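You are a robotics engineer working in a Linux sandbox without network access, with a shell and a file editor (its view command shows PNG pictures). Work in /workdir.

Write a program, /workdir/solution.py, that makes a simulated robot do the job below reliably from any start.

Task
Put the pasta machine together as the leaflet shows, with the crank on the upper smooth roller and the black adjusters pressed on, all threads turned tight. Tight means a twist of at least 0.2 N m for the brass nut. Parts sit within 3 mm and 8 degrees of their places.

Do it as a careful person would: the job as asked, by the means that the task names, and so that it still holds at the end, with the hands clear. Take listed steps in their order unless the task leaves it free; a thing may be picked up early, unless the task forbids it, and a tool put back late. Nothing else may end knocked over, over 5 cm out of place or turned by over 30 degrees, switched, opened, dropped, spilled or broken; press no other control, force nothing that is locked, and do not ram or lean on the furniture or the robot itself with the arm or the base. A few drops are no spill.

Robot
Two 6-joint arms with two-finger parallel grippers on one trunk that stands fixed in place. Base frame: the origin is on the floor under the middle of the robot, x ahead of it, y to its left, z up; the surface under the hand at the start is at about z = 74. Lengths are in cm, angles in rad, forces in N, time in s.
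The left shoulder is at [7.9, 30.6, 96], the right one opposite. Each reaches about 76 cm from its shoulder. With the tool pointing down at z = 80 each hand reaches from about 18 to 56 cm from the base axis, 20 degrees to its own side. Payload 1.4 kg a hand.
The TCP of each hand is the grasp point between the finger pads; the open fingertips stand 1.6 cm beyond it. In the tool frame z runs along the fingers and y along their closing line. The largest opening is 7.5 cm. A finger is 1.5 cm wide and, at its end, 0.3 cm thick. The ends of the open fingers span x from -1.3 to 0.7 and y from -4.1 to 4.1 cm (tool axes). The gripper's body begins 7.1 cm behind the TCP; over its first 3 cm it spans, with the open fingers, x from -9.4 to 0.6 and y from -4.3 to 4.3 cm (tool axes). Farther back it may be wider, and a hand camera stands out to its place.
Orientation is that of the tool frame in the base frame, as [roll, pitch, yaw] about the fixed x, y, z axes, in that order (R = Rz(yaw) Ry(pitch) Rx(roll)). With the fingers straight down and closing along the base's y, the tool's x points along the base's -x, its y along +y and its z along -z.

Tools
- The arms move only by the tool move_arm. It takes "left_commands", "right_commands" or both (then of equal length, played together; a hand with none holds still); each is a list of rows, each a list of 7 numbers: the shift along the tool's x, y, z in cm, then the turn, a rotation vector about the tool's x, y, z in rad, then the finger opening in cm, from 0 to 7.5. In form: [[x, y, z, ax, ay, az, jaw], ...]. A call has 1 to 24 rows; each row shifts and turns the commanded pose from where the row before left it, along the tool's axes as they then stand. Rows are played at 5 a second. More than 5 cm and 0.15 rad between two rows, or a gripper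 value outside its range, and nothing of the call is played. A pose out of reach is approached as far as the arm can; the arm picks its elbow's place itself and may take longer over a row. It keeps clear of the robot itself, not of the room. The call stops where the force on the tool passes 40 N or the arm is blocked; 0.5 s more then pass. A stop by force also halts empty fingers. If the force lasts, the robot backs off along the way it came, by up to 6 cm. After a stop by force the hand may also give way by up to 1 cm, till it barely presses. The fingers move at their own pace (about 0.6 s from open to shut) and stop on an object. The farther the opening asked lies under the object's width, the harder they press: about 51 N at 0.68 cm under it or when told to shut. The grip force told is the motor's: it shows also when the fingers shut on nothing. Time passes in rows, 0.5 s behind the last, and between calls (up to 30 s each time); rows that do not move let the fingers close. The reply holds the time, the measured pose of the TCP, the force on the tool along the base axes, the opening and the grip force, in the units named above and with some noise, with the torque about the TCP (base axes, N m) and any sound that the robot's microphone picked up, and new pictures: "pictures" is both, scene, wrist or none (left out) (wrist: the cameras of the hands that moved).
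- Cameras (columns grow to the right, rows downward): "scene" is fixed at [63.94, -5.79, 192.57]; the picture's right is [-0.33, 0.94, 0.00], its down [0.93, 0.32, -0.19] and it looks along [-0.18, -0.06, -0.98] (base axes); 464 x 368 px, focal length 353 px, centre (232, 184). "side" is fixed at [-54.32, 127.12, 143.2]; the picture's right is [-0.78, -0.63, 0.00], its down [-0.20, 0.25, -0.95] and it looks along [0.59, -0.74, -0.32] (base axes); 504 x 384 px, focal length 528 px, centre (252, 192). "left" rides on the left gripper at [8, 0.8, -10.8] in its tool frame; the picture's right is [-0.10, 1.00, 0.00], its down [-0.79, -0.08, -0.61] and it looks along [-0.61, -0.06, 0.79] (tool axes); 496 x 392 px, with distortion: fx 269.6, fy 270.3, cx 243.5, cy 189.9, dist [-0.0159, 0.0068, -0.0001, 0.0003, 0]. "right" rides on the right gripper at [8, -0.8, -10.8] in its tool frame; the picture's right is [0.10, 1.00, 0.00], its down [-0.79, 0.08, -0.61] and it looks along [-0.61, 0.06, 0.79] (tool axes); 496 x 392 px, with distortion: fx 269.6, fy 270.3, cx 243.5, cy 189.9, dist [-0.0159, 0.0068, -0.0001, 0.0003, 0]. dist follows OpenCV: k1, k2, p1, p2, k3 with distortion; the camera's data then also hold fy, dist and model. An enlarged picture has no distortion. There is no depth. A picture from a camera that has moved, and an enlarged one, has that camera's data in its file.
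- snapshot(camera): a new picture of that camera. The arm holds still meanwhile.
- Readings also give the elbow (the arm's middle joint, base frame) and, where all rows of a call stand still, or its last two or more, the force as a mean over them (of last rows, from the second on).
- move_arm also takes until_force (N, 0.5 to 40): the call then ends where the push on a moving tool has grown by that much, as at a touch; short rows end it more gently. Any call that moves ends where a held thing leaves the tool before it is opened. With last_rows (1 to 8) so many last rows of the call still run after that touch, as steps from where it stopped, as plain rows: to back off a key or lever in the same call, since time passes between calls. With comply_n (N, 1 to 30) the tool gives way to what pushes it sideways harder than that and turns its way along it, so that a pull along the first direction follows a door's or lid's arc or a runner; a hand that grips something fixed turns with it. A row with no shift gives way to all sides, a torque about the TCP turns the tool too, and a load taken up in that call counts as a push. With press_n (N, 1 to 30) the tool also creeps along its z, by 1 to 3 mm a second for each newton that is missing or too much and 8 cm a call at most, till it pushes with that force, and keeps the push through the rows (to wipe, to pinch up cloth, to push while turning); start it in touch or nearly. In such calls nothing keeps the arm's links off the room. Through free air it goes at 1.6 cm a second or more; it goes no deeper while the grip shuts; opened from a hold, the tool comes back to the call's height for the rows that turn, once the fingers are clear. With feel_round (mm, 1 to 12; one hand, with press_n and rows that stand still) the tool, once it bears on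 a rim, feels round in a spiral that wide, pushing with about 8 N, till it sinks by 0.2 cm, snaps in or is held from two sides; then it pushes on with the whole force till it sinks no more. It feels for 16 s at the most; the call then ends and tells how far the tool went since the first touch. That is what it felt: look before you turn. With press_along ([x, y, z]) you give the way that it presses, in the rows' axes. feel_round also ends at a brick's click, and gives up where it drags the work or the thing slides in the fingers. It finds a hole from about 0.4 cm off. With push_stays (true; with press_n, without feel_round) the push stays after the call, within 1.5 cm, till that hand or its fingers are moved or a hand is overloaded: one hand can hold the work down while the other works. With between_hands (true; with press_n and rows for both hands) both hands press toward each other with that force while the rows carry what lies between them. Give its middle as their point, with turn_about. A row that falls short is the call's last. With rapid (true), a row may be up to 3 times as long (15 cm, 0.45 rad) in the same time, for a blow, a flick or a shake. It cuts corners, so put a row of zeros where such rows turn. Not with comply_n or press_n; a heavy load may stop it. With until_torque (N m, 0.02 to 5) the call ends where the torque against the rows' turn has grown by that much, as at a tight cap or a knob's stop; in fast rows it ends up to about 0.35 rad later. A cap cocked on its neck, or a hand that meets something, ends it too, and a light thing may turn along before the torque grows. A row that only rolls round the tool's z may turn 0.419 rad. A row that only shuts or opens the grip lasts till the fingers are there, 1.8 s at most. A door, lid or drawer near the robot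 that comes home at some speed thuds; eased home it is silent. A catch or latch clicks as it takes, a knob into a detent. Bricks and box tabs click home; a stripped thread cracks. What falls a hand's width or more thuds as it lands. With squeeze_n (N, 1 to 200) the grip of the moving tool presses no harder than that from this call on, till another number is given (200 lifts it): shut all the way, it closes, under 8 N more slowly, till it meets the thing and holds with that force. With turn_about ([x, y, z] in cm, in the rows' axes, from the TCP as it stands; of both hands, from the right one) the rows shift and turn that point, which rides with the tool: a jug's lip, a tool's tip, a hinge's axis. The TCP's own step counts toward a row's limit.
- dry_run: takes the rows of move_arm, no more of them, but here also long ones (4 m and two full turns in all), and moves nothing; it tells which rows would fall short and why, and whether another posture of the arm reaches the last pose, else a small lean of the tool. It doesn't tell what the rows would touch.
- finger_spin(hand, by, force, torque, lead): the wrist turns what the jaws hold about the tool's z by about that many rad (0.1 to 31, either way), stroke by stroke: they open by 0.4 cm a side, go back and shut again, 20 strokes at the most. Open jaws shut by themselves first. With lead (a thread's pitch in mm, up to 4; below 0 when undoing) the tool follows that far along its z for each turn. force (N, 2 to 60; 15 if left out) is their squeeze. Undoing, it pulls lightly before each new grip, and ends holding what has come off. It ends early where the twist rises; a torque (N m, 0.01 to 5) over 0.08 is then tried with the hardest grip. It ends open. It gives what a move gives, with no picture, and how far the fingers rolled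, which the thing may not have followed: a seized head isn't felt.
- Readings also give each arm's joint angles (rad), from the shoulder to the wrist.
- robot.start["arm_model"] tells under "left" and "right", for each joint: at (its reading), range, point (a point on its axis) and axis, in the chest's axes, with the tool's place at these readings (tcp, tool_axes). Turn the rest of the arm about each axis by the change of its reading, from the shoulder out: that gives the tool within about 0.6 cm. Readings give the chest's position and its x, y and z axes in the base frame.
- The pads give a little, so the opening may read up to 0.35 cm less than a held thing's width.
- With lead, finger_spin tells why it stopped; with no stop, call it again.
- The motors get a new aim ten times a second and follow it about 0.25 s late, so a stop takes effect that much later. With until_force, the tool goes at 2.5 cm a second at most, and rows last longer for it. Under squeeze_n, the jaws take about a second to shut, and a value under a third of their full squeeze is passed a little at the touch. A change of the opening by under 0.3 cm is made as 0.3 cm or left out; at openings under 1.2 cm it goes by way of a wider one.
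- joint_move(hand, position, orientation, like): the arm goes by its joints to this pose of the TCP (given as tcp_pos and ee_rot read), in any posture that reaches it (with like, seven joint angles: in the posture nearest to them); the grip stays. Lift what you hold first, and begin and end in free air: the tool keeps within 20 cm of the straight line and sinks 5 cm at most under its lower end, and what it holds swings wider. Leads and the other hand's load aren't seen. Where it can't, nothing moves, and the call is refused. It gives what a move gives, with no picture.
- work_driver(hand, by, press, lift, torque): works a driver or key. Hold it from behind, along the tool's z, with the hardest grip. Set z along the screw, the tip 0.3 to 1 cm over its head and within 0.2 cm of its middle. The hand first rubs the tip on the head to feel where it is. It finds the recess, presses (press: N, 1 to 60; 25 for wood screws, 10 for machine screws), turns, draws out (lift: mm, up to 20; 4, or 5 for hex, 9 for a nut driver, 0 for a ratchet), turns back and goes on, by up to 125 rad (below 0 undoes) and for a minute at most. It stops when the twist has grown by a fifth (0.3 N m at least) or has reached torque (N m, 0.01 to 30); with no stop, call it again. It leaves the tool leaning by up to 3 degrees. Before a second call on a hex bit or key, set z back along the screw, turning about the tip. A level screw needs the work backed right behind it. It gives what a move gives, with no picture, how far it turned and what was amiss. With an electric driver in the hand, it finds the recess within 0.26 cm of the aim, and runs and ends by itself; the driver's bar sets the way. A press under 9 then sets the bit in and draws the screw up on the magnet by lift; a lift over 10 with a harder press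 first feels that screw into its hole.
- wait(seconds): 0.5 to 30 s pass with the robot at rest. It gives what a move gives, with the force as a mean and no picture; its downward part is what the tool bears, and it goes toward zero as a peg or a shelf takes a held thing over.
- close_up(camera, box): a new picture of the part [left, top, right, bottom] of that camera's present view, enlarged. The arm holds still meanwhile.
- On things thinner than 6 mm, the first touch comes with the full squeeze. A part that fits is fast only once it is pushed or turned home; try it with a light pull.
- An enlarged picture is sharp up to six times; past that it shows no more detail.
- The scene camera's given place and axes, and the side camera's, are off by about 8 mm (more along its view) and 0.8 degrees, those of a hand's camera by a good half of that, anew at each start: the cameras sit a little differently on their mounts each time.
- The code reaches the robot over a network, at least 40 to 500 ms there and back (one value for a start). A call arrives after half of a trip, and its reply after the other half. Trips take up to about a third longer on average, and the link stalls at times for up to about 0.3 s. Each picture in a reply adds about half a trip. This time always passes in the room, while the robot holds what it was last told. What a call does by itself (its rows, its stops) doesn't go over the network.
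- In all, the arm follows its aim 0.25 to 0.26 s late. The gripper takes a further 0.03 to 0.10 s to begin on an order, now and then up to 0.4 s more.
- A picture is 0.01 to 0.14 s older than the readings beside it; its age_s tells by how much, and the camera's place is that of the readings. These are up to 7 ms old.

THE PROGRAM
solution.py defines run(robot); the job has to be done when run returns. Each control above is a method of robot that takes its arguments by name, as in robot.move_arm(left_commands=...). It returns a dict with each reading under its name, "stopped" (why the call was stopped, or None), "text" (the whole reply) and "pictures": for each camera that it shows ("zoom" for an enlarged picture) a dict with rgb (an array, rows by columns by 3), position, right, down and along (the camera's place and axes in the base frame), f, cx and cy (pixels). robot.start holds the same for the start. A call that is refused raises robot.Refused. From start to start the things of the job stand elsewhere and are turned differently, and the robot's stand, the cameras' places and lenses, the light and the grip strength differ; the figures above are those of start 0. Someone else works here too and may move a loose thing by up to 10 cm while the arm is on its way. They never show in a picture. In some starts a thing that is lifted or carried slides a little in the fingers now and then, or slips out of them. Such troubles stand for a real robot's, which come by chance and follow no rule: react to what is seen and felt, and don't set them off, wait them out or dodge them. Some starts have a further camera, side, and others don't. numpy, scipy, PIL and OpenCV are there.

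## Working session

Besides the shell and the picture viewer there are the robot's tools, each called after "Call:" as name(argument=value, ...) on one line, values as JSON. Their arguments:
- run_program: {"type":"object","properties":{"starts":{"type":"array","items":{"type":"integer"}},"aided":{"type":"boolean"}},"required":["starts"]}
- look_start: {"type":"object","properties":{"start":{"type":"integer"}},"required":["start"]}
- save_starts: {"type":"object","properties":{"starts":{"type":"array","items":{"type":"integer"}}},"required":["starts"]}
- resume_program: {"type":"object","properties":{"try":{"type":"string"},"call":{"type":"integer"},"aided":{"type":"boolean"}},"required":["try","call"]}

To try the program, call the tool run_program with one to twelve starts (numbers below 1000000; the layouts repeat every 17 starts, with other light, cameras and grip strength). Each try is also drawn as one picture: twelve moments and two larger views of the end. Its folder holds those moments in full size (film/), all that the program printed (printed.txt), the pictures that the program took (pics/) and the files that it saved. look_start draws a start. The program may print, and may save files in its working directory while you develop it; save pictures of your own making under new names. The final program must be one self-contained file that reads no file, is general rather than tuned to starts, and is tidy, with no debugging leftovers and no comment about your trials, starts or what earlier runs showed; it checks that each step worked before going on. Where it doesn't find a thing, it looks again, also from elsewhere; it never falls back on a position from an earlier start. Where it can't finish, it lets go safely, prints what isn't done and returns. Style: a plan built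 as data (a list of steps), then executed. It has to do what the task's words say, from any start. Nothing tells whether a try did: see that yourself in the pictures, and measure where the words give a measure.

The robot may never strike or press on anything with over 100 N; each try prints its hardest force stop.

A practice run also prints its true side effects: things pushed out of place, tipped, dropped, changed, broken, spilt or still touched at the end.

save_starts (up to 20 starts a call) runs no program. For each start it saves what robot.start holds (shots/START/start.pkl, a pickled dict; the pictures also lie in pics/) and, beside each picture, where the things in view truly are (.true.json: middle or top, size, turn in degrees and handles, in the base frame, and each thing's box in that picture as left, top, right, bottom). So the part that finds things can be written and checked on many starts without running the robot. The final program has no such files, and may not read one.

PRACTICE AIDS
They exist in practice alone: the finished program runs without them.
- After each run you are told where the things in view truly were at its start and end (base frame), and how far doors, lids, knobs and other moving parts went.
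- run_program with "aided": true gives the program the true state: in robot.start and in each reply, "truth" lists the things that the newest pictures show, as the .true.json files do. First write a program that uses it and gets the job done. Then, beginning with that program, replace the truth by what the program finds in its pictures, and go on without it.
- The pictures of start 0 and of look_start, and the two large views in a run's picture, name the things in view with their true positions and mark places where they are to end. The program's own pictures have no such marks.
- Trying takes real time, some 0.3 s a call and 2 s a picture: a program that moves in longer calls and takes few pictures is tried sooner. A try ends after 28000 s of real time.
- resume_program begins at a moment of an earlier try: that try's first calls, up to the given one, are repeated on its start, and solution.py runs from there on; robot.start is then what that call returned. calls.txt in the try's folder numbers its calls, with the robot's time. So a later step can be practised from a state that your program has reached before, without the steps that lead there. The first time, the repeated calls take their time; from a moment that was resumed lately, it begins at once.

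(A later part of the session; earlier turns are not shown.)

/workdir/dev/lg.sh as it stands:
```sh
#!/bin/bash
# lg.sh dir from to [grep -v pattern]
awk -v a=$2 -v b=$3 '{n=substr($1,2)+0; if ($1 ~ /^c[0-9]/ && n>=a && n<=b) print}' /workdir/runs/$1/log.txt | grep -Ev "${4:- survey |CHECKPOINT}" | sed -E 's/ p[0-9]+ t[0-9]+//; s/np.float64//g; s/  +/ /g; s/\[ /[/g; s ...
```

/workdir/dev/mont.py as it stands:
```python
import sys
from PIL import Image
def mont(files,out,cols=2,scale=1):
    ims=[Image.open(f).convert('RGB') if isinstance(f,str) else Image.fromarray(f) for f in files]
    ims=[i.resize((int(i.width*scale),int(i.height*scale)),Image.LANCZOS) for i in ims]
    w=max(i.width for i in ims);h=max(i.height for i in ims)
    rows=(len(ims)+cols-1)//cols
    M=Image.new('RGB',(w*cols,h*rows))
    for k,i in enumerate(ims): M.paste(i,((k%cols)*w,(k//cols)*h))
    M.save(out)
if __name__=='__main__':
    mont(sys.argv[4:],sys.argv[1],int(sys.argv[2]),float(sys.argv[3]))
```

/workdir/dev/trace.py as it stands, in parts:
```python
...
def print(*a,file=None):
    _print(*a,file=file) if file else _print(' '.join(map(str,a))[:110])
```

```bash
cd /workdir; cat src/m_seat.py
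```

```text
# ---------------------------------------------------------------- seating a part in the machine

class Seat:
    """Where a part belongs in the machine's frame, and the straight way in.

    gates are the heights over the seat at which the part can catch (at the first also by ledge lower), rest is the
    height to which it sinks by itself, shy is an offset that keeps it off its neighbours till the last gate,
    push lists the forces that send it home, and rolls are the turns about the way in with which it is put on.
    A watched seat takes only such grips as let the hand's camera see the machine."""

    def __init__(self, name, kind, T, gates, out=EZ, ledge=0.0, rest=0.0, shy=(0, 0, 0), most_lean=math.pi, push=(), rolls=(0.0,), watched=True):
        self.name, self.kind, self.T, self.gates, self.out, self.ledge, self.watched = name, kind, T, gates, out, ledge, watched
        self.rest, self.shy, self.most_lean, self.push = rest, np.array(shy, float), most_lean, push
        self.entries = [T @ turn(out, roll) for roll in rolls]

    def stations(self, world, thing, holder=None):
        way = world.machine[:3, :3] @ self.out * (self.gates[0] + HOVER)
        most_lean = self.most_lean + 8 * DEG * bool(holder)
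        return [Station(world, thing, world.machine @ T, way, True, self.watched, most_lean, holder) for T in self.entries]


HOVER = 1.2
PROBES = [math.sqrt(max(0, k - 2)) * np.array([math.cos(2.4 * k), math.sin(2.4 * k)]) for k in range(32)]


def fetch(world, seat):
    """Gets a part for this seat into a hand that can seat it, regripping on the table if need be."""
    for arm in world.arms.values():
        if arm.held:
            look_at_held(world, arm)
            T = handiest(seat.stations(world, arm.held, arm), world.obstacles()) if arm.held.kind is seat.kind else None
            if T is not None:
                return use(world, arm), T
            put_away(world, arm)
    is_found = lambda least: any(t.score > least for t in world.loose(seat.kind))
    if not is_found(0.6):
        look_over_table(world)
    if not is_found(0.6 if seat.kind in world.fallen or any(kind is seat.kind for kind, _ in world.refuted) else 0.0):
        search_closely(world, seat.kind)
    for thing in in_the_way(world, world.machine, [t for t in world.loose() if t.fell and t.score > 0.6]):
        set_aside(world, thing)
    for _ in range(10):
        things, options = sorted(world.loose(seat.kind), key=lambda t: t.score < 0.6), []
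        if not things:
            raise Trouble(f"no {seat.kind.name} is in sight")
        for thing in things:
            chain = plan_move(world, thing, seat.stations(world, thing))
            if chain:
                price = len(chain) + chain[0][0].best[chain[0][1]] / 8 + 3 * (thing.score < 0.6)
                options.append((price, len(options), thing, chain))
                if price < 2:
                    break
        if not options:
            make_room(world, things)
            continue
        _, _, thing, chain = min(options)
        start, column, station = chain[0]
        arm, T, grip = start.choice(column)
        if pick(world, use(world, arm), thing, T, grip):
            if station.final:
                return arm, station.choice(column)[1]
            put_down(world, arm, station.choice(column)[1])
    raise Trouble(f"no grip works for the {seat.kind.name}")


class Seating:
    """A held part on its way into a seat."""

    def __init__(self, world, arm, seat, T):
        self.world, self.arm, self.seat, self.thing = world, arm, seat, arm.held
        wanted = inv(world.machine) @ T
        self.T = min((seat.kind.twin_nearest(entry, wanted) for entry in seat.entries), key=lambda entry: gap(entry, wanted)[1])
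        self.hold, self.width = arm.hold, arm.width
        self.across = np.array([axis for axis in np.eye(3) if not axis @ seat.out])
        self.target, self.bias, self.tapped, self.highest = np.zeros(3), np.zeros(3), None, {}

    def tool(self, height, aside=(0, 0, 0), twist=0.0):
        """The tool's pose with the part at this height over its seat."""
        T = nudge(self.T, np.concatenate([height * self.seat.out + aside, twist * self.seat.out]))
        return self.world.machine @ T @ inv(self.arm.grasp)

    @property
    def place(self):
        """The offset of the part's tip from its seat, in the machine's axes."""
        return (inv(self.world.machine) @ self.arm.tool @ self.arm.grasp)[:3, 3] - self.T[:3, 3]

    @property
    def height(self):
        return self.place @ self.seat.out

    @property
    def aside(self):
        return self.place - self.height * self.seat.out

    @property
    def tilt(self):
        return rotvec(inv(self.world.machine) @ self.arm.tool @ self.arm.grasp @ inv(self.T))

    def picture(self):
        """A picture of the part and its seat, already used to place the machine."""
        world, arm = self.world, self.arm
        around = apply(world.machine, self.T[:3, 3] + np.array([(x, y, z) for x in (-4, 4) for y in (-6, 6) for z in (-3, 2)]))
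        view = world.close_up(arm, np.vstack([apply(arm.tool @ arm.grasp, arm.held.shape.corners), around]), 1.0)
        if not world.sight_machine(arm, view):
            seen = world.shows_machine(arm, arm.tool[None])[0] and look_at_machine(world, arm) or look_at_machine(world, None)
            if self.seat.watched and not seen:
                raise Trouble("the machine is not where it was")
            view.T = arm.camera
        return view

    def fit_part(self, view, offset, along, sideways):
        """Fits the part near this offset from its seat, with given doubts along its way in and across it."""
        world, arm = self.world, self.arm
        T = arm.tool @ arm.grasp
        T = pose(apply(world.machine, self.T[:3, 3] + offset), T[:3, :3])
        cov = spread(np.where(self.seat.out, along, sideways), 1.5, world.machine)
        return world.sight_held(arm, view, [T], cov, T[:3, 3])

    def look_in_touch(self, gate):
        """A part that rests on a gate is at a known height; seen from above, that tells its distance from the camera."""
        view, ray = self.picture(), self.sight
        slope = ray @ self.seat.out
        body = self.fit_part(view, self.place, 0.15, 0.15)
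        if abs(slope) > 0.3:
            resting = self.fit_part(view, self.place + ray * (gate - self.height) / slope, 0.05 + 0.01 * self.seat.kind.shape.radius, 0.2)
            body = resting if resting.support > body.support - 0.05 else body
        if body.support > 0.45:
            self.arm.hold = inv(view.T) @ body.T
        trace("  in touch", self.place, self.tilt / DEG)

    def move(self, heights, aside, twist=0.0, step=0.6, **options):
        path, start = [], self.arm.tool
        for height in np.atleast_1d(heights):
            path += self.arm.line(self.tool(height, aside, twist), step, start)
            start = self.tool(height, aside, twist)
        done = self.arm.follow(path, **{"free": False, **options})
        check_hold(self.world, self.arm)
        trace("  move", np.array(heights), aside, "%.1f" % (twist / DEG), "->", self.place, self.tilt / DEG, self.arm.reply[self.arm.hand + "_wrist_force"])
        return done

    def approach(self):
        travel(self.world, self.arm, self.tool(self.seat.gates[0] + HOVER, self.seat.shy), rest=2)
        check_hold(self.world, self.arm)
        look_at_held(self.world, self.arm, freedom=0.5, view=self.picture())
        tools = np.array([self.tool(self.seat.rest), self.tool(self.seat.gates[0])])
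        room = clearance(self.world, self.arm, tools, self.arm.width, self.world.obstacles())
        trace("approach room", room, self.arm.kin.margin(tools), self.place, self.tilt / DEG)
        if room.min() < -0.25 or self.arm.kin.margin(tools).min() < -0.01:
            raise Trouble(f"{self.seat.name} has shifted too far in the fingers")
        if np.linalg.norm(self.aside - self.seat.shy) > 0.6 or np.linalg.norm(self.tilt) > 5 * DEG:
            self.move(self.seat.gates[0] + HOVER, self.seat.shy, free=True, rest=2)
            look_at_held(self.world, self.arm, freedom=0.5, view=self.picture())
        self.hold, self.arm.heard = self.arm.hold, ""

    @property
    def is_beside(self):
        return np.linalg.norm(self.aside) > (1.5 if self.seat.kind is GUARD else 0.8)

    def foot(self, gate):
        """The lowest height at which the part can catch on a gate."""
        return gate - self.seat.ledge * (gate == self.seat.gates[0])

    def is_past(self, gate):
        floor = max(g for g in (*self.seat.gates, self.seat.rest) if g < gate)
        return self.height < self.foot(gate) - min(0.55 * (gate - floor), 0.7) and not self.is_beside

    @property
    def sight(self):
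        """The camera's line of sight to the part, in the machine's axes."""
        return unit(self.T[:3, 3] + self.place - apply(inv(self.world.machine), self.arm.camera[:3, 3]))

    def probe(self, count):
        """A place on a spiral round the believed one, drawn out along the camera's line of sight."""
        sight, spot = self.across @ self.sight, PROBES[count] * (0.075 if self.seat.kind.shape.radius > 3 else 0.06)
        return (spot + 0.6 * sight * (spot @ sight)) @ self.across

    def feel_gate(self, gate):
        """Sets the part down off the middle of a gate, so that its height is known well enough to tell a shallow drop."""
        wanted = 0.65 * unit(np.cross(self.seat.out, self.sight))
        for _ in range(3):
            self.move(gate + 0.9, wanted - self.bias, free=True, rest=2)
            self.move([gate + 0.3, gate - 1.0], wanted - self.bias, step=0.45)
            self.bias += 0.65 * (self.aside - wanted)
            if np.linalg.norm(self.aside - wanted) < 0.3:
                self.look_in_touch(gate)
                break
        self.move(gate + 1.0, self.aside)
        self.move(gate + 1.0, -self.bias, free=True)

    def tap(self, gate, count):
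        """Sets the part down lightly on a gate, each time at another place round the believed one."""
        first = gate == self.seat.gates[0]
        on_rod = not first and self.seat.kind in (FRAME, BAR)
        twist = PROBES[count][0] / 90 if on_rod else PROBES[-count][1] / 300 * (count > 4 and self.seat.ledge > 0)
        if first and self.tapped == gate:
            self.bias = np.clip(self.bias + 0.65 * (self.aside - self.target), -1.0, 1.0)
        self.target, self.tapped = self.probe(count), gate
        aside, depth = self.target - self.bias * first, 1.4 + 0.12 * min(count, 12) * on_rod - 0.35 * (self.seat.kind is GUARD)
        if self.is_beside:
            self.move(self.seat.gates[0] + 1.0, self.aside)
        if count:
            self.move(max(gate + (1.0 if first else 0.75), self.height + 0.5), aside, twist, free=first)
        self.sink_to(gate + 0.7, self.seat.shy)
        if first or not self.is_beside:
            self.move([gate + 0.3, self.foot(gate) - depth][int(self.height < gate + 0.3):], aside, twist, 0.45)
            self.press_on(gate, twist)

    def press_on(self, gate, twist):
        """A part that has sunk lower than it rests on a gate, and meets no force, is held up only by its sideways strain."""
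        if not (self.is_past(gate) or self.is_beside):
            self.highest[gate] = max(self.highest[gate], self.height)
            force = self.world.machine[:3, :3] @ self.seat.out @ self.arm.reply[self.arm.hand + "_wrist_force"]
            if force < 2.5 and self.height < self.highest[gate] - (gate - self.foot(gate)) - 0.15:
                self.move(self.height - 1.5, self.aside, twist, 0.45)

    def sink_to(self, height, aside):
        """Lowers the part along its guides; where it sticks, it is eased back and pushed from another side."""
        stalls = 0
        while self.height > height + 0.6 and not self.is_beside:
            before = self.height
            if stalls == 6:
                raise Trouble(f"{self.seat.name} jams")
            if stalls:
                self.move([before + 0.5, before - 2.5][stalls == 1:], self.aside / 2 + 2 * self.probe(stalls + 1), step=0.5)
            else:
                self.move(max(height, before - 3.5), aside, step=0.9)
            stalls = stalls + 1 if self.height > before - 0.25 else 0

    def insert(self):
        """Takes the part home, or else back out."""
        try:
            self.feed()
        except Trouble:
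            if self.arm.held:
                self.withdraw()
            raise

    def feed(self):
        taps, self.tapped = dict.fromkeys(self.seat.gates, 0), None
        self.highest = {gate: gate for gate in taps}
        if self.seat.gates[0] - self.seat.rest < 0.8:
            self.feel_gate(self.seat.gates[0])
        while not self.is_past(self.seat.gates[-1]):
            gate = next(gate for gate in taps if not self.is_past(gate))
            if taps[gate] == len(PROBES):
                raise Trouble(f"{self.seat.name} does not go in")
            self.tap(gate, taps[gate])
            if not self.is_past(gate) and self.seat.kind is GUARD and taps[gate] % 3 == 2:
                self.move(self.height + 0.8, self.seat.shy)
                look_at_held(self.world, self.arm, view=self.picture())
            elif not self.is_past(gate) and (taps[gate] < 3 or taps[gate] % 3 == 0):
                nearest = min((gate, self.foot(gate)), key=lambda height: abs(height - self.height))
                self.look_in_touch(nearest if abs(nearest - self.height) < 0.45 else self.height)
            taps[gate] += 1
        self.sink_to(self.seat.rest + 0.3, self.aside / 2)
        self.arm.load = 0.0
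        self.move(self.seat.rest - 1.2, self.aside / 2, step=0.45)
        point, way = self.arm.grasp[:3, 3], -self.world.machine[:3, :3] @ self.seat.out
        self.thing.snapped = press(self.arm, self.tool(self.height - 0.2, self.aside / 2), way, point, self.seat.push)

    def withdraw(self):
        self.arm.relax()
        self.arm.load = self.seat.kind.weight
        self.move(max(self.height, self.seat.gates[0] + 2 * HOVER), self.aside, step=0.9)

    def release(self):
        self.thing.seat = self.seat.kind.twin_nearest(self.seat.T, self.T)
        self.world.filled[self.seat] = self.thing
        if self.thing not in self.world.things:
            self.world.things.append(self.thing)
        let_go(self.arm, self.width + RELEASE + 0.1)

    def take_again(self, height):
        """Grips the part anew where it has caught on its way in."""
        world, arm, thing = self.world, self.arm, self.thing
        arm.hold, thing.seat = self.hold, moved(thing.seat, height * self.seat.out)
        travel(world, arm, self.tool(height) @ shift(z=-STAND_OFF), self.width + RELEASE + 0.1, rest=2)
        confirm_machine(world, arm)
        arm.reach(self.tool(height), 0.2, tries=2)
        close_fingers(arm, self.width)
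        arm.held, thing.seat = world.filled.pop(self.seat), None
        check_hold(world, arm)
        look_at_held(world, arm, freedom=0.5, view=self.picture())


def measure(world, arm, thing, out=EZ, heights=(0.0,)):
    """How far a hand's camera shows a part out of its seat, and how well the picture bears that out."""
    poses = [world.machine @ moved(thing.seat, height * out) for height in heights]
    view = world.close_up(arm, apply(poses[0], thing.shape.corners), 4.0)
    rows = world.calibration.hand_rows(arm.hand, arm.kin, arm.q, arm.torque, view.T)
    camera = Unknown(view.T, world.calibration.expect(rows) + spread(0.1, 0.2))
    others = [Body(shape, P) for shape, P in world.built([thing])] + world.riders(arm, camera)
    fit([(view, camera)], others + [Body(thing.shape, poses[0], matched=False)], (16, 12, 8, 5, 3, 2))
    cov = spread(np.where(out, 0.3, 0.04), np.where(out * (thing.kind is CRANK), 5.0, 1.0), world.machine)
    body = None
    for T in poses:
        if body is None or body.support < 0.7:
            other = locate(view, thing.shape, T, cov, T[:3, 3], [(b.shape, b.T) for b in others])
            body = other if body is None or other.support > body.support + 0.05 else body
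    offset = (inv(world.machine) @ body.T - thing.seat)[:3, 3]
    trace("measure", thing.kind.name, "support %.2f seen %d" % (body.support, body.seen), offset, world.machine[:3, :3].T @ body.where.offset[3:] / DEG)
    snap("measure", view, others + [body])
    return offset @ out, body.support


def height_in(world, arm, seat, heights, first_look=0):
    """How far the part stands out of its seat, seen from here or else from other sides."""
    thing, glimpses = world.filled[seat], 0
    for looks in range(first_look, first_look + 4):
        if looks:
            look_from_elsewhere(world, arm, apply(world.machine @ thing.seat, thing.shape.outline), [thing])
            confirm_machine(world, arm)
        height, support = measure(world, arm, thing, seat.out, heights)
        glimpses += support > 0.5
        if support > (0.64 if seat.kind.sure > 0.6 else 0.5) or glimpses == 3:
            thing.proven = height < seat.rest + 0.25
            return height
    world.forget(thing)
    raise Trouble(f"{seat.name} is not in its place")


def is_reversed(world, arm, bar):
    """Whether a seated bar has its pin at the wrong end; it is looked at from the side while that is in doubt."""
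    lead = bar.pin[0] - bar.pin[1]
    for _ in range(4):
        if abs(lead) > 0.45:
            break
        look_from_elsewhere(world, arm, apply(world.machine @ bar.seat, bar.shape.outline), [bar])
        view = world.close_up(arm, apply(world.machine @ bar.seat, bar.shape.corners), 3.0)
        if world.sight_machine(arm, view) and abs(unit(view.T[:3, 3] - apply(world.machine, bar.seat[:3, 3])) @ world.machine[:3, 1]) < 0.85:
            evidence = pin_evidence(view, world.machine @ bar.seat, world.built([bar]) + [(hand_shape(arm.width), arm.tool)])
            lead += evidence[0] - evidence[1]
            trace("pin at seat", evidence, lead)
    return lead < -0.1


def install(world, seat):
    """Fetches a part, puts it into its seat and looks whether it is home."""
    heights = (seat.rest, *seat.gates[-2:])
    is_home = lambda height: height < seat.rest + 0.25 or seat.kind in (NUT, ADJUSTER, CRANK)
    if seat in world.filled:
        if not is_home(height_in(world, use(world, nearest_arm(world, seat)), seat, heights, first_look=1)):
            raise Trouble(f"{seat.name} is stuck on its way in")
        return
    arm, T = fetch(world, seat)
    seating = Seating(world, arm, seat, T)
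    for attempt in range(3):
        try:
            if not attempt:
                seating.approach()
            seating.insert()
        except Slipped:
            print(f"{seat.name} has left the fingers")
            if np.linalg.norm(seating.aside) > 3:
                raise
        seating.release()
        height = height_in(world, arm, seat, heights)
        if is_home(height) and not (seat.kind is BAR and is_reversed(world, arm, seating.thing)):
            return
        seating.take_again(height)
        if is_home(height):
            seating.withdraw()
            arm.hold, arm.held.pin = arm.hold @ FLIPS[1], np.zeros(4)
            raise Trouble(f"{seat.name} is the wrong way round")
    seating.withdraw()
    raise Trouble(f"{seat.name} does not go home")


def nearest_arm(world, seat):
    return min(world.arms.values(), key=lambda arm: np.linalg.norm(arm.tool[:3, 3] - apply(world.machine, seat.T[:3, 3])))


ENDS = (("guard", -ROD), ("crank", ROD))
SEATS = ([Seat(f"the side frame at the {end} end", FRAME, shift(x, 0, 1.2), (12.0, 0.62), watched=False) for end, x in ENDS[::-1]]
         + [Seat(f"the {tier} {kind.name}", kind, shift(0, y, z), (11.95 - z,), ledge=0.55)
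            for tier, z in (("lower", 5.5), ("upper", 8.1)) for kind, y in ((SMOOTH, 3.5), (RIBBED, -3.5))]
         + [Seat(f"the {side} slide block at the {end} end", BLOCK, shift(x, y, 8.6), (2.1, 1.1))
            for side, y in (("rear", 3.5), ("front", -3.5)) for end, x in ENDS]
         + [Seat(f"the top bar at the {end} end", BAR, shift(x, 0, 10.8), (2.4, 0.6)) for end, x in ENDS]
         + [Seat(f"the brass nut at the {end} end", NUT, shift(x, 0, 11.95), (1.25,), rest=0.67, most_lean=2 * DEG) for end, x in ENDS]
         + [Seat("the gear guard", GUARD, shift(-11.3, 0, 1.2), (10.8, 0.62), shy=(-0.3, 0, 0))]
         + [Seat(f"the adjuster at the {end} end", ADJUSTER, shift(x, 3.5, 12.0), (1.0,), most_lean=2 * DEG, push=(5, 10, 15, 20, 24))
            for end, x in ENDS]
         + [Seat("the crank", CRANK, shift(9.1, 3.5, 8.1), (2.1,), out=EX, push=(4,), rolls=(QUARTER, -QUARTER))])
```

```bash
cd /workdir; bash dev/lg.sh 064_start120 450 620 "survey (gear|side|rib|smooth|top|crank|brass|adj|roller|frame|bar)|CHECK|sight |rivals|  move|in touch" | cut -c1-210; ls runs/064_start120/film; ls runs/064_start120/ov | awk -F_ '$1>=480 && $1<=620' | grep jpg | grep -v machine | tr '\n' ' '
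```

```text
c450 measure ribbed roller support .70 seen 168 [.01 0. .15] [-0. -.03 .17]
c450 STEP fit the rear slide block at the guard end
c453 thing slide block score .96 [-.23 .12 .04] turn .3 [42.64 -26.97 75.06]
c453 pick right slide block off .26 .3 room .71 margin .40
c455 closing [-.03 .12 .1]
c459 held slide block support .93 seen 99 [.09 .02 .04] [-.1 .24 -.13] width 2.32
c460 TEXT ['heard: thud', 'stopped in row 9 (right hand): the held thing left the tool; the commanded pose is now the measured one'] 'thud'
c460 stopped right stopped in row 9 (right hand): the held thing left the tool; the commanded pose is now the measured one
c461 LOST slide block [49.24 -11.72 88.17]
c461 TROUBLE the slide block slipped out of the fingers 
c479 survey slide block [([37.3, -33.1, 75.0], 16, (.87)), ([30.3, 14.3, 75.0], 76, (.82)), ([39.3, 30.0, 75.0], 148, (.78)), ([35.1, 5.5, 76.1], -101, (.68))]
c479 STEP fit the rear slide block at the guard end
c482 thing slide block score .48 [.05 .5 .06] turn 168.1 [35.14 6.01 76.15]
c486 thing slide block score .46 [-.36 .09 .25] turn 89.5 [34.73 5.6 76.34]
c486 TROUBLE the slide block is not where it was 
c502 survey slide block [([37.3, -33.1, 75.0], 16, (.86)), ([30.3, 14.3, 75.0], 76, (.82)), ([39.2, 30.0, 75.0], 147, (.77)), ([34.7, 3.5, 76.3], 165, (.66))]
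c512 STEP fit the rear slide block at the guard end
c514 thing slide block score .49 [.67 2.49 -.41] turn 91.8 [35.35 6.02 75.87]
c518 thing slide block score .47 [-.23 -.02 -.07] turn 4.0 [34.45 3.51 76.21]
c518 TROUBLE the slide block is not where it was 
c534 survey slide block [([37.3, -33.0, 74.9], 16, (.87)), ([30.3, 14.4, 74.9], 76, (.82)), ([39.3, 30.0, 74.9], 147, (.76)), ([45.3, 30.0, 74.9], 30, (.65))]
c544 STEP fit the rear slide block at the guard end
c548 thing slide block score .92 [-.31 .09 .1] turn 1.1 [37.07 -32.89 75.]
c548 pick right slide block off .34 .9 room .65 margin .55
c550 closing [-.05 .03 .14]
c554 held slide block support .93 seen 97 [.02 .02 .01] [-.19 .05 -.04] width 2.32
c556 held slide block support .88 seen 90 [0. 0. -.01] [-.04 -.01 -.01] width 2.32
c556 approach room [.26 .74] [.06 .06] [-.28 .55 4.82] [3.61 .92 -.75]
c558 held slide block support .88 seen 87 [0. 0. -.01] [-.03 0. 0.] width 2.32
c561 held slide block support .86 seen 85 [.01 -0. -.02] [-0. -0. -.07] width 2.32
c561 held slide block support .85 seen 86 [0. -0. -0.] [.01 -.01 -.07] width 2.32
c568 held slide block support .85 seen 87 [.01 0. -.01] [-.04 -0. 0.] width 2.32
c568 held slide block support .84 seen 87 [0. .01 -0.] [-.03 -.01 -0.] width 2.32
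c572 held slide block support .89 seen 86 [.01 -.01 -.02] [-.03 -0. -.08] width 2.3
c572 held slide block support .88 seen 86 [-0. -.01 -.01] [-.03 -.01 -.07] width 2.3
c578 held slide block support .84 seen 89 [.02 -0. -0.] [-.02 -.03 .01] width 2.3
c578 held slide block support .85 seen 89 [.01 -0. .01] [-.01 -.02 -.01] width 2.3
c587 held slide block support .85 seen 78 [-0. .01 -.02] [-.08 .05 .05] width 2.3
c587 held slide block support .81 seen 72 [-0. .01 -.01] [-.08 .01 .05] width 2.3
c594 held slide block support .79 seen 71 [.02 -.02 -.01] [-.04 -.03 -.1] width 2.3
c594 held slide block support .85 seen 77 [-0. -.02 -.01] [-.01 0. -.01] width 2.3
c606 measure slide block support .45 seen 124 [.01 .02 .1] [-.32 .23 .05]
c610 measure slide block support .34 seen 175 [0. .01 2.05] [-.11 .06 .03]
c613 measure slide block support .31 seen 209 [-0. -0. 2.7] [-.02 -.04 -.03]
c616 measure slide block support .38 seen 189 [.01 .02 1.84] [-.3 .3 .14]
c616 TROUBLE the rear slide block at the guard end is not in its place 
00_0s.png
01_108s.png
02_223s.png
03_529s.png
04_768s.png
05_1024s.png
06_1251s.png
07_1597s.png
08_1865s.png
09_2041s.png
10_2275s.png
11_2602s.png
0482_slide_block.jpg 0486_slide_block.jpg 0514_slide_block.jpg 0518_slide_block.jpg 0548_slide_block.jpg 0554_held.jpg 0556_held.jpg 0558_held.jpg 0561_held.jpg 0568_held.jpg 0572_held.jpg 0578_held.jpg 0587_held.jpg 0594_held.jpg 0606_measure.jpg 0610_measure.jpg 0613_measure.jpg 0616_measure.jpg 
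```

```bash
cd /workdir/runs/064_start120/ov; python3 ../../../dev/mont.py /tmp/m.jpg 3 0.9 0450_measure.jpg 0482_slide_block.jpg 0486_slide_block.jpg 0518_slide_block.jpg 0556_machine.jpg 0594_machine.jpg 0606_measure.jpg 0610_measure.jpg 0616_measure.jpg; cd /workdir; bash dev/lg.sh 064_start120 556 606 "survey|CHECK|rivals|held" | cut -c1-150 | head -70
```

```text
c556 sight right support .74 seen 330 strain 2.7 [.06 -.07 .06] [-.02 -.13 -.11]
c556 sight right support .78 seen 329 strain .8 [.04 -.15 .15] [.17 -.25 -.32]
c556 approach room [.26 .74] [.06 .06] [-.28 .55 4.82] [3.61 .92 -.75]
c557 move 3.3 [0. 0. 0.] .0 -> [.03 1.06 4.63] [3.26 .43 -.52] [-.1, -1.8, 3.9]
c558 sight right support .76 seen 320 strain 2.4 [-.04 .04 -.02] [.02 .06 .02]
c558 sight right support .78 seen 307 strain 1.3 [-.01 .15 -.16] [-.39 .15 -.15]
c559 move 3.1 [.01 1.02 0.] .0 -> [.09 1.82 4.1] [2.65 .07 -.6] [-1.9, -3.5, 1.7]
c560 move [2.4 .7] [0. 0. 0.] .0 -> [-.08 1.99 3.69] [4.43 2.84 -2.26] [.0, -3.1, 8.1]
c561 sight right support .76 seen 250 strain 1.1 [.03 -.03 .01] [-.01 -.04 -.06]
c561 sight right support .79 seen 250 strain .2 [.1 -.02 -.04] [-.11 .06 -.19]
c561 in touch [-.06 2.02 3.69] [4.44 2.8 -2.24]
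c562 move 3.1 [-.06 2.02 0.] .0 -> [.12 2.17 3.72] [1.66 -.49 -.24] [-2.9, -5.2, 2.5]
c563 move 4.2209751675848395 [.04 -1. 0.] -.0 -> [.36 -.49 4.79] [.24 .01 -.49] [2.6, 3.4, -.2]
c564 move 2.8 [0. 0. 0.] .0 -> [.24 .73 4.39] [2.31 .56 -.84] [-2.2, -3.2, 7.0]
c565 move 2.8 [0. 0. 0.] .0 -> [.24 .73 4.41] [2.3 .36 -.83] [.6, -3.1, 4.0]
c566 move [1.91] [.12 .37 0.] .0 -> [.07 1.13 4.39] [4.03 .74 -.93] [-4.3, -.8, 10.2]
c567 move [2.4 .7] [.04 -1. 0.] -.0 -> [-.15 1.14 4.24] [7.12 2.42 -2.68] [-.8, -2.0, 10.7]
c568 sight right support .74 seen 273 strain 2.2 [.02 -.04 0.] [-.08 -.04 -.06]
c568 sight right support .77 seen 274 strain .4 [.04 -.05 -.05] [-.22 -0. -.17]
c568 in touch [-.11 1.16 4.24] [7.15 2.34 -2.74]
c569 move 3.1 [-.11 1.16 0.] .0 -> [-.29 2. 4.07] [2.59 .75 -.82] [-1.3, -4.7, 1.9]
c570 move 4.571347298070057 [.11 -1. 0.] .0 -> [.19 -.78 4.4] [.14 .38 -.2] [2.5, 3.0, .2]
c571 move [2.4 .7] [.11 -1. 0.] .0 -> [.03 -.84 4.21] [5.39 .31 -1.07] [-4.4, -2.4, 9.7]
c572 sight right support .74 seen 328 strain .1 [-0. 0. -0.] [-.03 -0. 0.]
c572 sight right support .79 seen 326 strain 1.4 [-.03 .14 -.03] [-.38 -.05 -.09]
c572 in touch [.02 -.84 4.21] [5.38 .22 -1.02]
c573 move 3.1 [.02 -.84 0.] .0 -> [.12 -.75 4.29] [2.78 -.71 -.28] [-5.8, -4.0, 4.2]
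c574 move 4.7935489278161025 [.13 -.4 0.] .0 -> [.01 -.75 4.42] [-.69 .05 .35] [-1.3, -2.0, -.6]
c575 move 2.8 [0. 0. 0.] .0 -> [.21 .75 4.74] [4.03 -.19 -.76] [-2.9, -1.4, 5.4]
c576 move [2.24] [.11 .37 0.] .0 -> [.16 .83 4.72] [4.17 -.04 -.74] [-3.9, -.8, 8.3]
c577 move [2.4 .7] [.13 -.4 0.] .0 -> [.12 .95 4.69] [8.02 .68 -2.25] [-4.4, -1.5, 12.1]
c578 sight right support .73 seen 286 strain .1 [0. -0. .01] [-.01 -.02 -.01]
c578 sight right support .74 seen 286 strain .8 [.01 .09 -.05] [-.33 .01 -.1]
c578 in touch [.12 .96 4.69] [8.01 .66 -2.25]
c579 move 3.1 [.12 .96 0.] .0 -> [.2 1.16 4.73] [2.92 -.71 -.4] [-5.3, -3.8, 4.6]
c580 move 5.2275878461636065 [-.04 -1.02 0.] -.0 -> [.2 -1.12 4.59] [-.29 -.73 .04] [3.1, 4.0, -.1]
c581 move [2.4 .7] [-.04 -1.02 0.] -.0 -> [-.31 -.81 2.53] [4.1 -.67 -.09] [-2.8, 1.0, 9.1]
c582 move 3.1 [-.31 -.81 0.] .0 -> [-.27 -.86 2.51] [-.35 -.87 .46] [-2.3, -4.3, .0]
c583 move 3.1 [.27 -.54 0.] .0 -> [.19 -.74 2.73] [-.45 -.83 .3] [1.3, 4.9, .3]
c584 move [2.4 .7] [.27 -.54 0.] .0 -> [.12 -.57 2.49] [1.85 .17 -.18] [-5.6, .5, 7.7]
c585 move 3.1 [.13 -.03 0.] -.0 -> [.13 -.69 2.47] [-1.24 -1. .65] [-4.2, -3.7, .6]
c586 move [2.4 .7] [.13 -.03 0.] -.0 -> [-.03 -.28 2.49] [.63 .43 -.11] [-5.5, -.2, 6.8]
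c587 sight right support .58 seen 389 strain 2.4 [-.04 .03 -.04] [.01 .1 .05]
c587 sight right support .66 seen 385 strain 1.1 [-.08 .22 -.11] [-.33 .11 .06]
c587 in touch [-.11 -.43 2.11] [.58 .06 -.12]
c588 move 3.1 [.15 .09 0.] -.0 -> [-.02 -.75 2.43] [-1.66 -.26 .79] [-2.5, 1.0, -1.8]
c589 move [2.4 .7] [.15 .09 0.] -.0 -> [-.1 -.29 2.08] [1.07 .06 .36] [-6.1, 1.3, 8.4]
c590 move 3.1 [.37 .37 0.] .0 -> [-.06 -.43 2.79] [-1.66 .19 1.02] [-1.9, .4, -1.4]
c591 move [2.4 .7] [.37 .37 0.] .0 -> [-.1 .01 1.79] [.97 .92 .42] [-5.6, 1.4, 5.6]
c592 move 3.1 [.24 .41 0.] -.0 -> [-.06 -.49 2.17] [-1.88 -.03 .98] [-3.8, -2.6, -.2]
c593 move [.7] [.24 .41 0.] -.0 -> [-.16 -.08 1.83] [.09 .61 .43] [-5.1, 1.6, 4.1]
c594 sight right support .66 seen 404 strain .2 [-.01 0. 0.] [-.04 .01 .02]
c594 sight right support .66 seen 405 strain .1 [-.02 .01 .01] [-.07 -.01 .03]
c594 in touch [-.19 -.09 2.1] [.1 .58 .45]
c595 move 3.1 [.49 .29 0.] .0 -> [.08 -.28 2.46] [-2.05 .73 .64] [-3.6, 2.5, -1.6]
c596 move [2.4 .7] [.49 .29 0.] .0 -> [.01 -.07 2.09] [.07 1.17 .51] [-5.3, 2.0, 5.0]
c597 move 3.1 [.51 .56 0.] .0 -> [.18 -.41 2.4] [-1.76 -.14 1.06] [-5.3, -1.2, -.9]
c598 move [2.4 .7] [.51 .56 0.] .0 -> [.02 -.01 1.77] [.26 .84 .53] [-5.6, .9, 2.7]
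c599 move 3.1 [.31 .41 0.] -.0 -> [.02 .02 1.81] [-1.19 .68 .55] [-2.9, -3.2, -3.6]
c600 move [.7] [.31 .41 0.] -.0 -> [-.07 -.02 .96] [-.27 1.11 .57] [-3.9, 1.8, 1.5]
c601 move [-.3] [0. 0. 0.] .0 -> [-.11 -.08 .25] [.41 .07 -.04] [-1.5, -3.8, .6]
c602 move -1.2 [-.05 -.04 0.] .0 -> [-.08 -.02 -.83] [-.28 .84 .05] [-1.8, .6, 1.2]
c606 measure slide block support .45 seen 124 [.01 .02 .1] [-.32 .23 .05]
```

View /tmp/m.jpg

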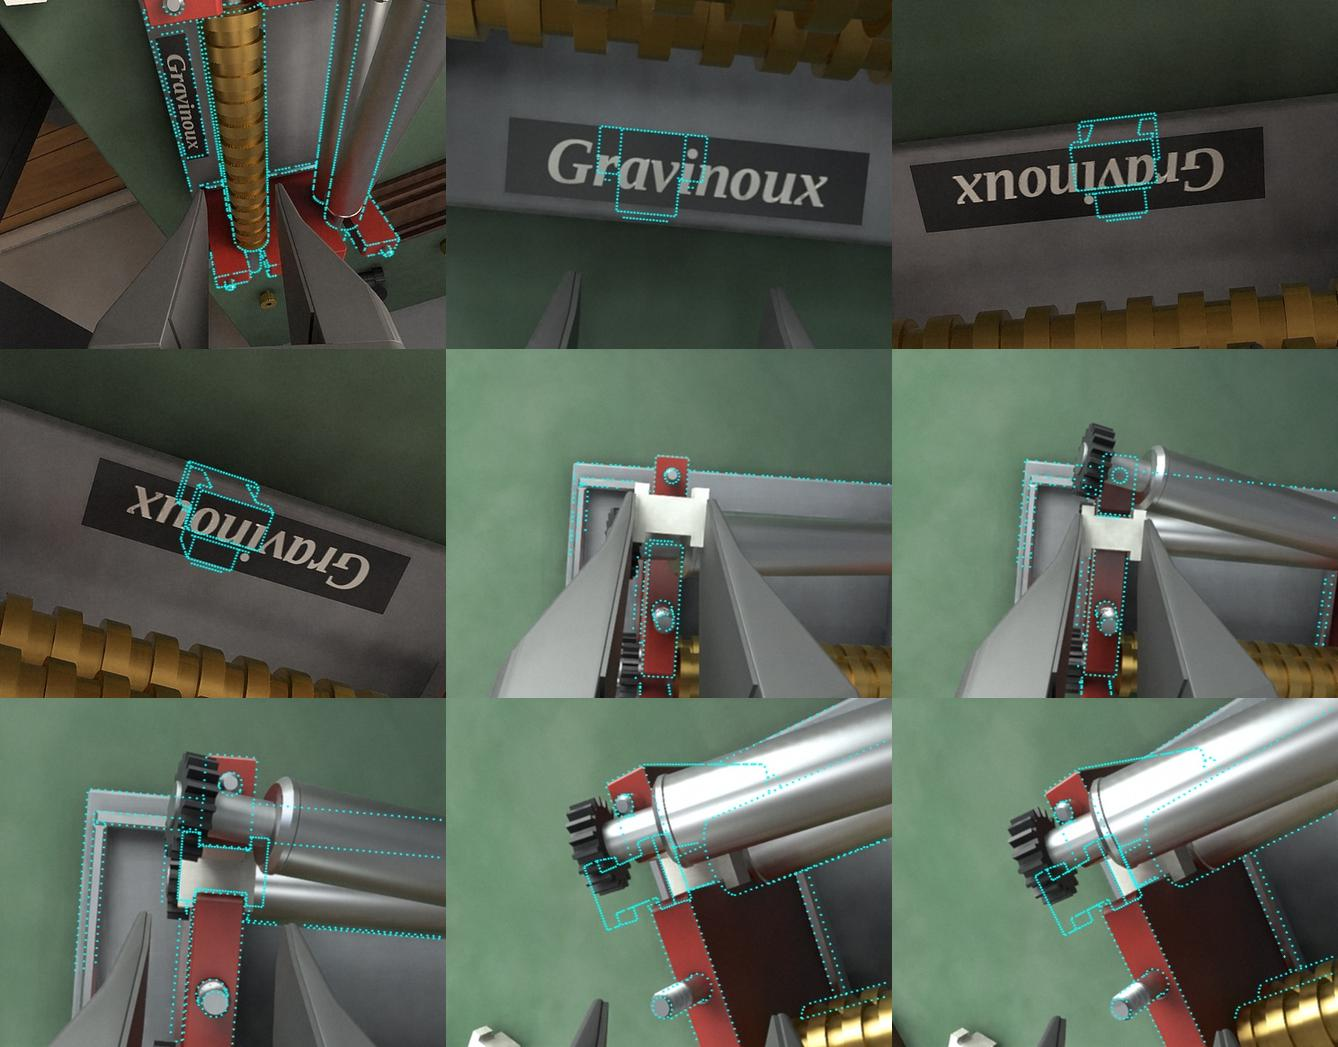

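```bash
cd /workdir; bash dev/lg.sh 064_start120 314 372 "survey|CHECK|rivals" | cut -c1-150 | tail -62; ls runs/064_start120/ov | awk -F_ '$1>=340 && $1<=380' | grep jpg | tr '\n' ' '
```

```text
c314 measure ribbed roller support .83 seen 156 [0. -0. .14] [0. -.07 -.01]
c314 STEP fit the upper smooth roller
c317 thing smooth roller score .96 [-.18 .25 .46] turn .9 [39.04 46.78 76.46]
c317 pick left smooth roller off .56 .9 room 1.04 margin .83
c319 closing [.07 .15 -.04]
c323 held smooth roller support .91 seen 167 [-.11 .01 -.31] [-.03 .74 .24] width 2.57
c325 sight left support .69 seen 252 strain .6 [-.01 .01 .01] [.03 .06 .03]
c325 sight left support .79 seen 247 strain 2.2 [.11 .01 -.24] [.16 .06 .41]
c325 held smooth roller support .93 seen 168 [.01 -.01 -.04] [.02 .12 .02] width 2.57
c325 approach room [.72 2.95] [.15 .15] [.37 .09 5.42] [-0. -1.28 .32]
c326 move 4.55 [0. 0. 0.] .0 -> [.01 .06 4.56] [.22 -.53 -.02] [-.2, -.3, -2.2]
c327 move [4.15 1.9] [0. 0. 0.] .0 -> [.25 .14 3.79] [.94 -.59 -.1] [1.3, .8, 9.3]
c328 sight left support .80 seen 240 strain .9 [-.05 .01 -.05] [.02 -.03 0.]
c328 held smooth roller support .93 seen 167 [.02 0. -.03] [.01 -1.47 .01] width 2.57
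c328 held smooth roller support .93 seen 167 [-.02 0. .01] [.01 -1.28 -.01] width 2.57
c328 in touch [.28 .09 3.84] [.99 .69 -.08]
c329 move 4.85 [-.18 -.06 0.] -.0 -> [-.13 -.05 5.22] [.73 -.01 .11] [-.4, .2, -4.7]
c330 move 4.55 [0. 0. 0.] .0 -> [.15 .11 5.33] [.3 -.3 -.41] [-3.4, 1.6, -3.5]
c331 move [2.83] [.07 .05 0.] .0 -> [.25 .23 3.85] [1.08 -.55 -.25] [-.4, -.5, 4.6]
c332 move [1.9] [-.18 -.06 0.] -.0 -> [.2 .26 3.84] [1.56 -.73 -.39] [.7, -1.4, 10.8]
c333 sight left support .78 seen 250 strain 1.1 [-.05 -.03 -.03] [.02 0. -.04]
c333 held smooth roller support .94 seen 166 [-0. -0. .03] [0. -.82 -.01] width 2.57
c333 held smooth roller support .96 seen 151 [.18 -0. .01] [.01 -1.49 -.02] width 2.57
c333 in touch [.42 .23 3.84] [1.58 .78 -.38]
c334 move 4.85 [-.46 -.2 0.] .0 -> [-.45 -.23 4.79] [-.46 .02 -.31] [.0, -.3, -5.2]
c335 move [4.15 1.9] [-.46 -.2 0.] .0 -> [-.38 .01 3.26] [1.2 -.4 -.07] [-.7, -.4, 4.1]
c336 sight left support .78 seen 228 strain .4 [-.02 -.01 -.02] [.01 -.01 .01]
c336 held smooth roller support .88 seen 149 [.03 -.01 .05] [.01 -.72 -.08] width 2.57
c336 held smooth roller support .87 seen 147 [.01 -.01 .07] [0. -.59 -.06] width 2.57
c336 in touch [-.34 0. 3.23] [1.21 .19 -0.]
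c337 move 4.85 [-.19 -.15 0.] .0 -> [-.2 -.02 4.94] [.34 -.27 .18] [-.9, .6, -3.5]
c338 move [4.15 1.9] [-.19 -.15 0.] .0 -> [-.01 .02 2.79] [1.13 -.5 -.13] [.0, .4, 2.7]
c339 sight left support .77 seen 226 strain .4 [.01 -0. -.01] [.01 -.03 -.02]
c339 held smooth roller support .90 seen 163 [-.18 0. -.01] [0. -1.41 0.] width 2.57
c339 held smooth roller support .90 seen 164 [-.19 0. -0.] [0. -1.48 0.] width 2.57
c339 in touch [-.2 .03 2.78] [1.14 .99 -.13]
c340 move 4.85 [-.2 -.2 0.] -.0 -> [-.25 -.21 5.08] [.1 .02 .03] [-.4, -.3, -3.9]
c341 move [4.15 1.9] [-.2 -.2 0.] -.0 -> [-.19 -.03 2.08] [.84 -.28 .21] [.3, -.4, -2.0]
c342 move .3 [-.09 -.01 0.] .0 -> [-.08 -.04 .97] [.67 -.24 .03] [.3, .7, 2.1]
c343 move .3 [-.09 -.01 0.] .0 -> [-.18 -.01 .95] [.41 -.12 .05] [-3.7, 1.5, -2.8]
c344 move [-1.55] [-.09 -.01 0.] .0 -> [-.06 -0. .61] [.74 -.25 .07] [1.3, -.6, 10.6]
c345 move -1.2 [-.03 -0. 0.] .0 -> [-.16 .05 .61] [.81 -.15 .15] [1.4, -2.0, 13.8]
c349 measure smooth roller support .82 seen 165 [-0. .01 .27] [0. .4 -.07]
c352 sight left support .70 seen 293 strain 1.1 [.03 -.03 -0.] [-.06 -.11 .02]
c352 sight left support .80 seen 287 strain .8 [.19 .08 .11] [-.04 -.17 .7]
c356 sight left support .75 seen 197 strain .7 [0. .05 .01] [.01 .04 -.02]
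c356 sight left support .85 seen 213 strain .4 [-.23 -.01 -.01] [.12 .01 -.74]
c356 held smooth roller support .76 seen 167 [-.01 -.04 -.07] [.12 -.67 .02] width 2.57
c357 move -1.2 [-.02 .05 0.] .0 -> [-.02 .12 .26] [.36 .05 .1] [.8, -1.0, 9.9]
c361 measure smooth roller support .80 seen 160 [-0. .04 .32] [0. .23 .25]
c363 sight left support .75 seen 307 strain .3 [.01 -.03 -0.] [-.01 -.02 -.01]
c363 sight left support .81 seen 312 strain .9 [-.13 -.15 .11] [-.08 -.29 -.33]
c367 sight left support .72 seen 146 strain .5 [0. .02 .01] [.02 -0. -.03]
c367 sight left support .78 seen 215 strain .4 [-.22 -.03 .04] [-0. -.03 -.75]
c367 held smooth roller support .75 seen 165 [-.04 -.06 -.09] [.18 -.02 .23] width 2.57
c368 move -1.2 [-.02 .05 0.] .0 -> [.03 .13 .2] [.14 -.06 -.29] [2.2, 1.6, 10.9]
c372 measure smooth roller support .73 seen 169 [0. .04 .2] [-0. .11 .57]
c372 STEP fit the upper ribbed roller
0349_measure.jpg 0352_machine.jpg 0356_held.jpg 0356_machine.jpg 0361_measure.jpg 0363_machine.jpg 0367_held.jpg 0367_machine.jpg 0372_measure.jpg 0375_ribbed_roller.jpg 0377_ribbed_roller.jpg 
```

```bash
cd /workdir/runs/064_start120/ov; python3 ../../../dev/mont.py /tmp/m.jpg 3 0.9 0349_measure.jpg 0361_measure.jpg 0372_measure.jpg 0352_machine.jpg 0367_machine.jpg $(ls | grep jpg | awk -F_ '$1>=385 && $1<=449' | grep -E "machine|measure" | sed -n '1p;3p;5p;$p'); ls | grep jpg | awk -F_ '$1>=385 && $1<=449' | grep -E "machine|measure" | tr '\n' ' '; cd /workdir; bash dev/lg.sh 064_start120 394 450 "survey|CHECK|rivals|sight|held" | cut -c1-150 | tail -42
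```

```text
0394_machine.jpg 0443_machine.jpg c394 STEP fit the upper ribbed roller
c397 thing ribbed roller score .77 [-.53 .57 2.43] turn 10.8 [48.38 20.18 78.6]
c397 pick left ribbed roller off 2.35 10.8 room 2.95 margin .40
c400 thing ribbed roller score .99 [.03 .04 .18] turn 3.9 [48.41 20.22 78.78]
c400 pick left ribbed roller off .17 3.9 room 2.67 margin .57
c402 closing [-.13 -.04 .13]
c410 put ribbed roller [-.08 -.05 .07]
c416 thing ribbed roller score .97 [.01 .05 .04] turn .5 [58.93 25.5 75.38]
c416 pick left ribbed roller off .07 .5 room .48 margin .71
c418 closing [.1 .05 -.06]
c426 put ribbed roller [-.08 .11 .07]
c432 thing ribbed roller score 1.00 [.01 -.13 .1] turn .5 [54.42 26.98 75.39]
c432 pick left ribbed roller off .16 .5 room .50 margin .44
c435 closing [.02 .09 .12]
c443 approach room [.81 2.95] [.94 .81] [.17 -.01 5.07] [.08 .01 -.51]
c444 move [4.15 1.9] [0. 0. 0.] .0 -> [.08 -.05 1.99] [.29 -.24 .12] [.2, -.9, -1.4]
c445 move .3 [.04 -.02 0.] .0 -> [.09 -.04 .43] [-.05 -.02 .03] [.1, -.5, -1.2]
c446 move -1.2 [.04 -.02 0.] .0 -> [.12 -.02 .27] [.11 -.18 .01] [-2.6, -.1, 12.2]
c450 measure ribbed roller support .70 seen 168 [.01 0. .15] [-0. -.03 .17]
c450 STEP fit the rear slide block at the guard end
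```

View /tmp/m.jpg

```text
read_image /tmp/m.jpg failed: ret.returncode=1, ret.stderr=b'convert: the picture is 4266x3384 pixels; each side may be at most 4096\n'
```

```bash
cd /workdir/runs/064_start120/ov; python3 ../../../dev/mont.py /tmp/m.jpg 3 0.9 0349_measure.jpg 0361_measure.jpg 0372_measure.jpg 0367_machine.jpg 0443_machine.jpg 0450_measure.jpg; python3 - <<'E'
import cv2
im=cv2.imread('0394_machine.jpg'); print(im.shape)
E
```

```text
(1254, 1581, 3)
```

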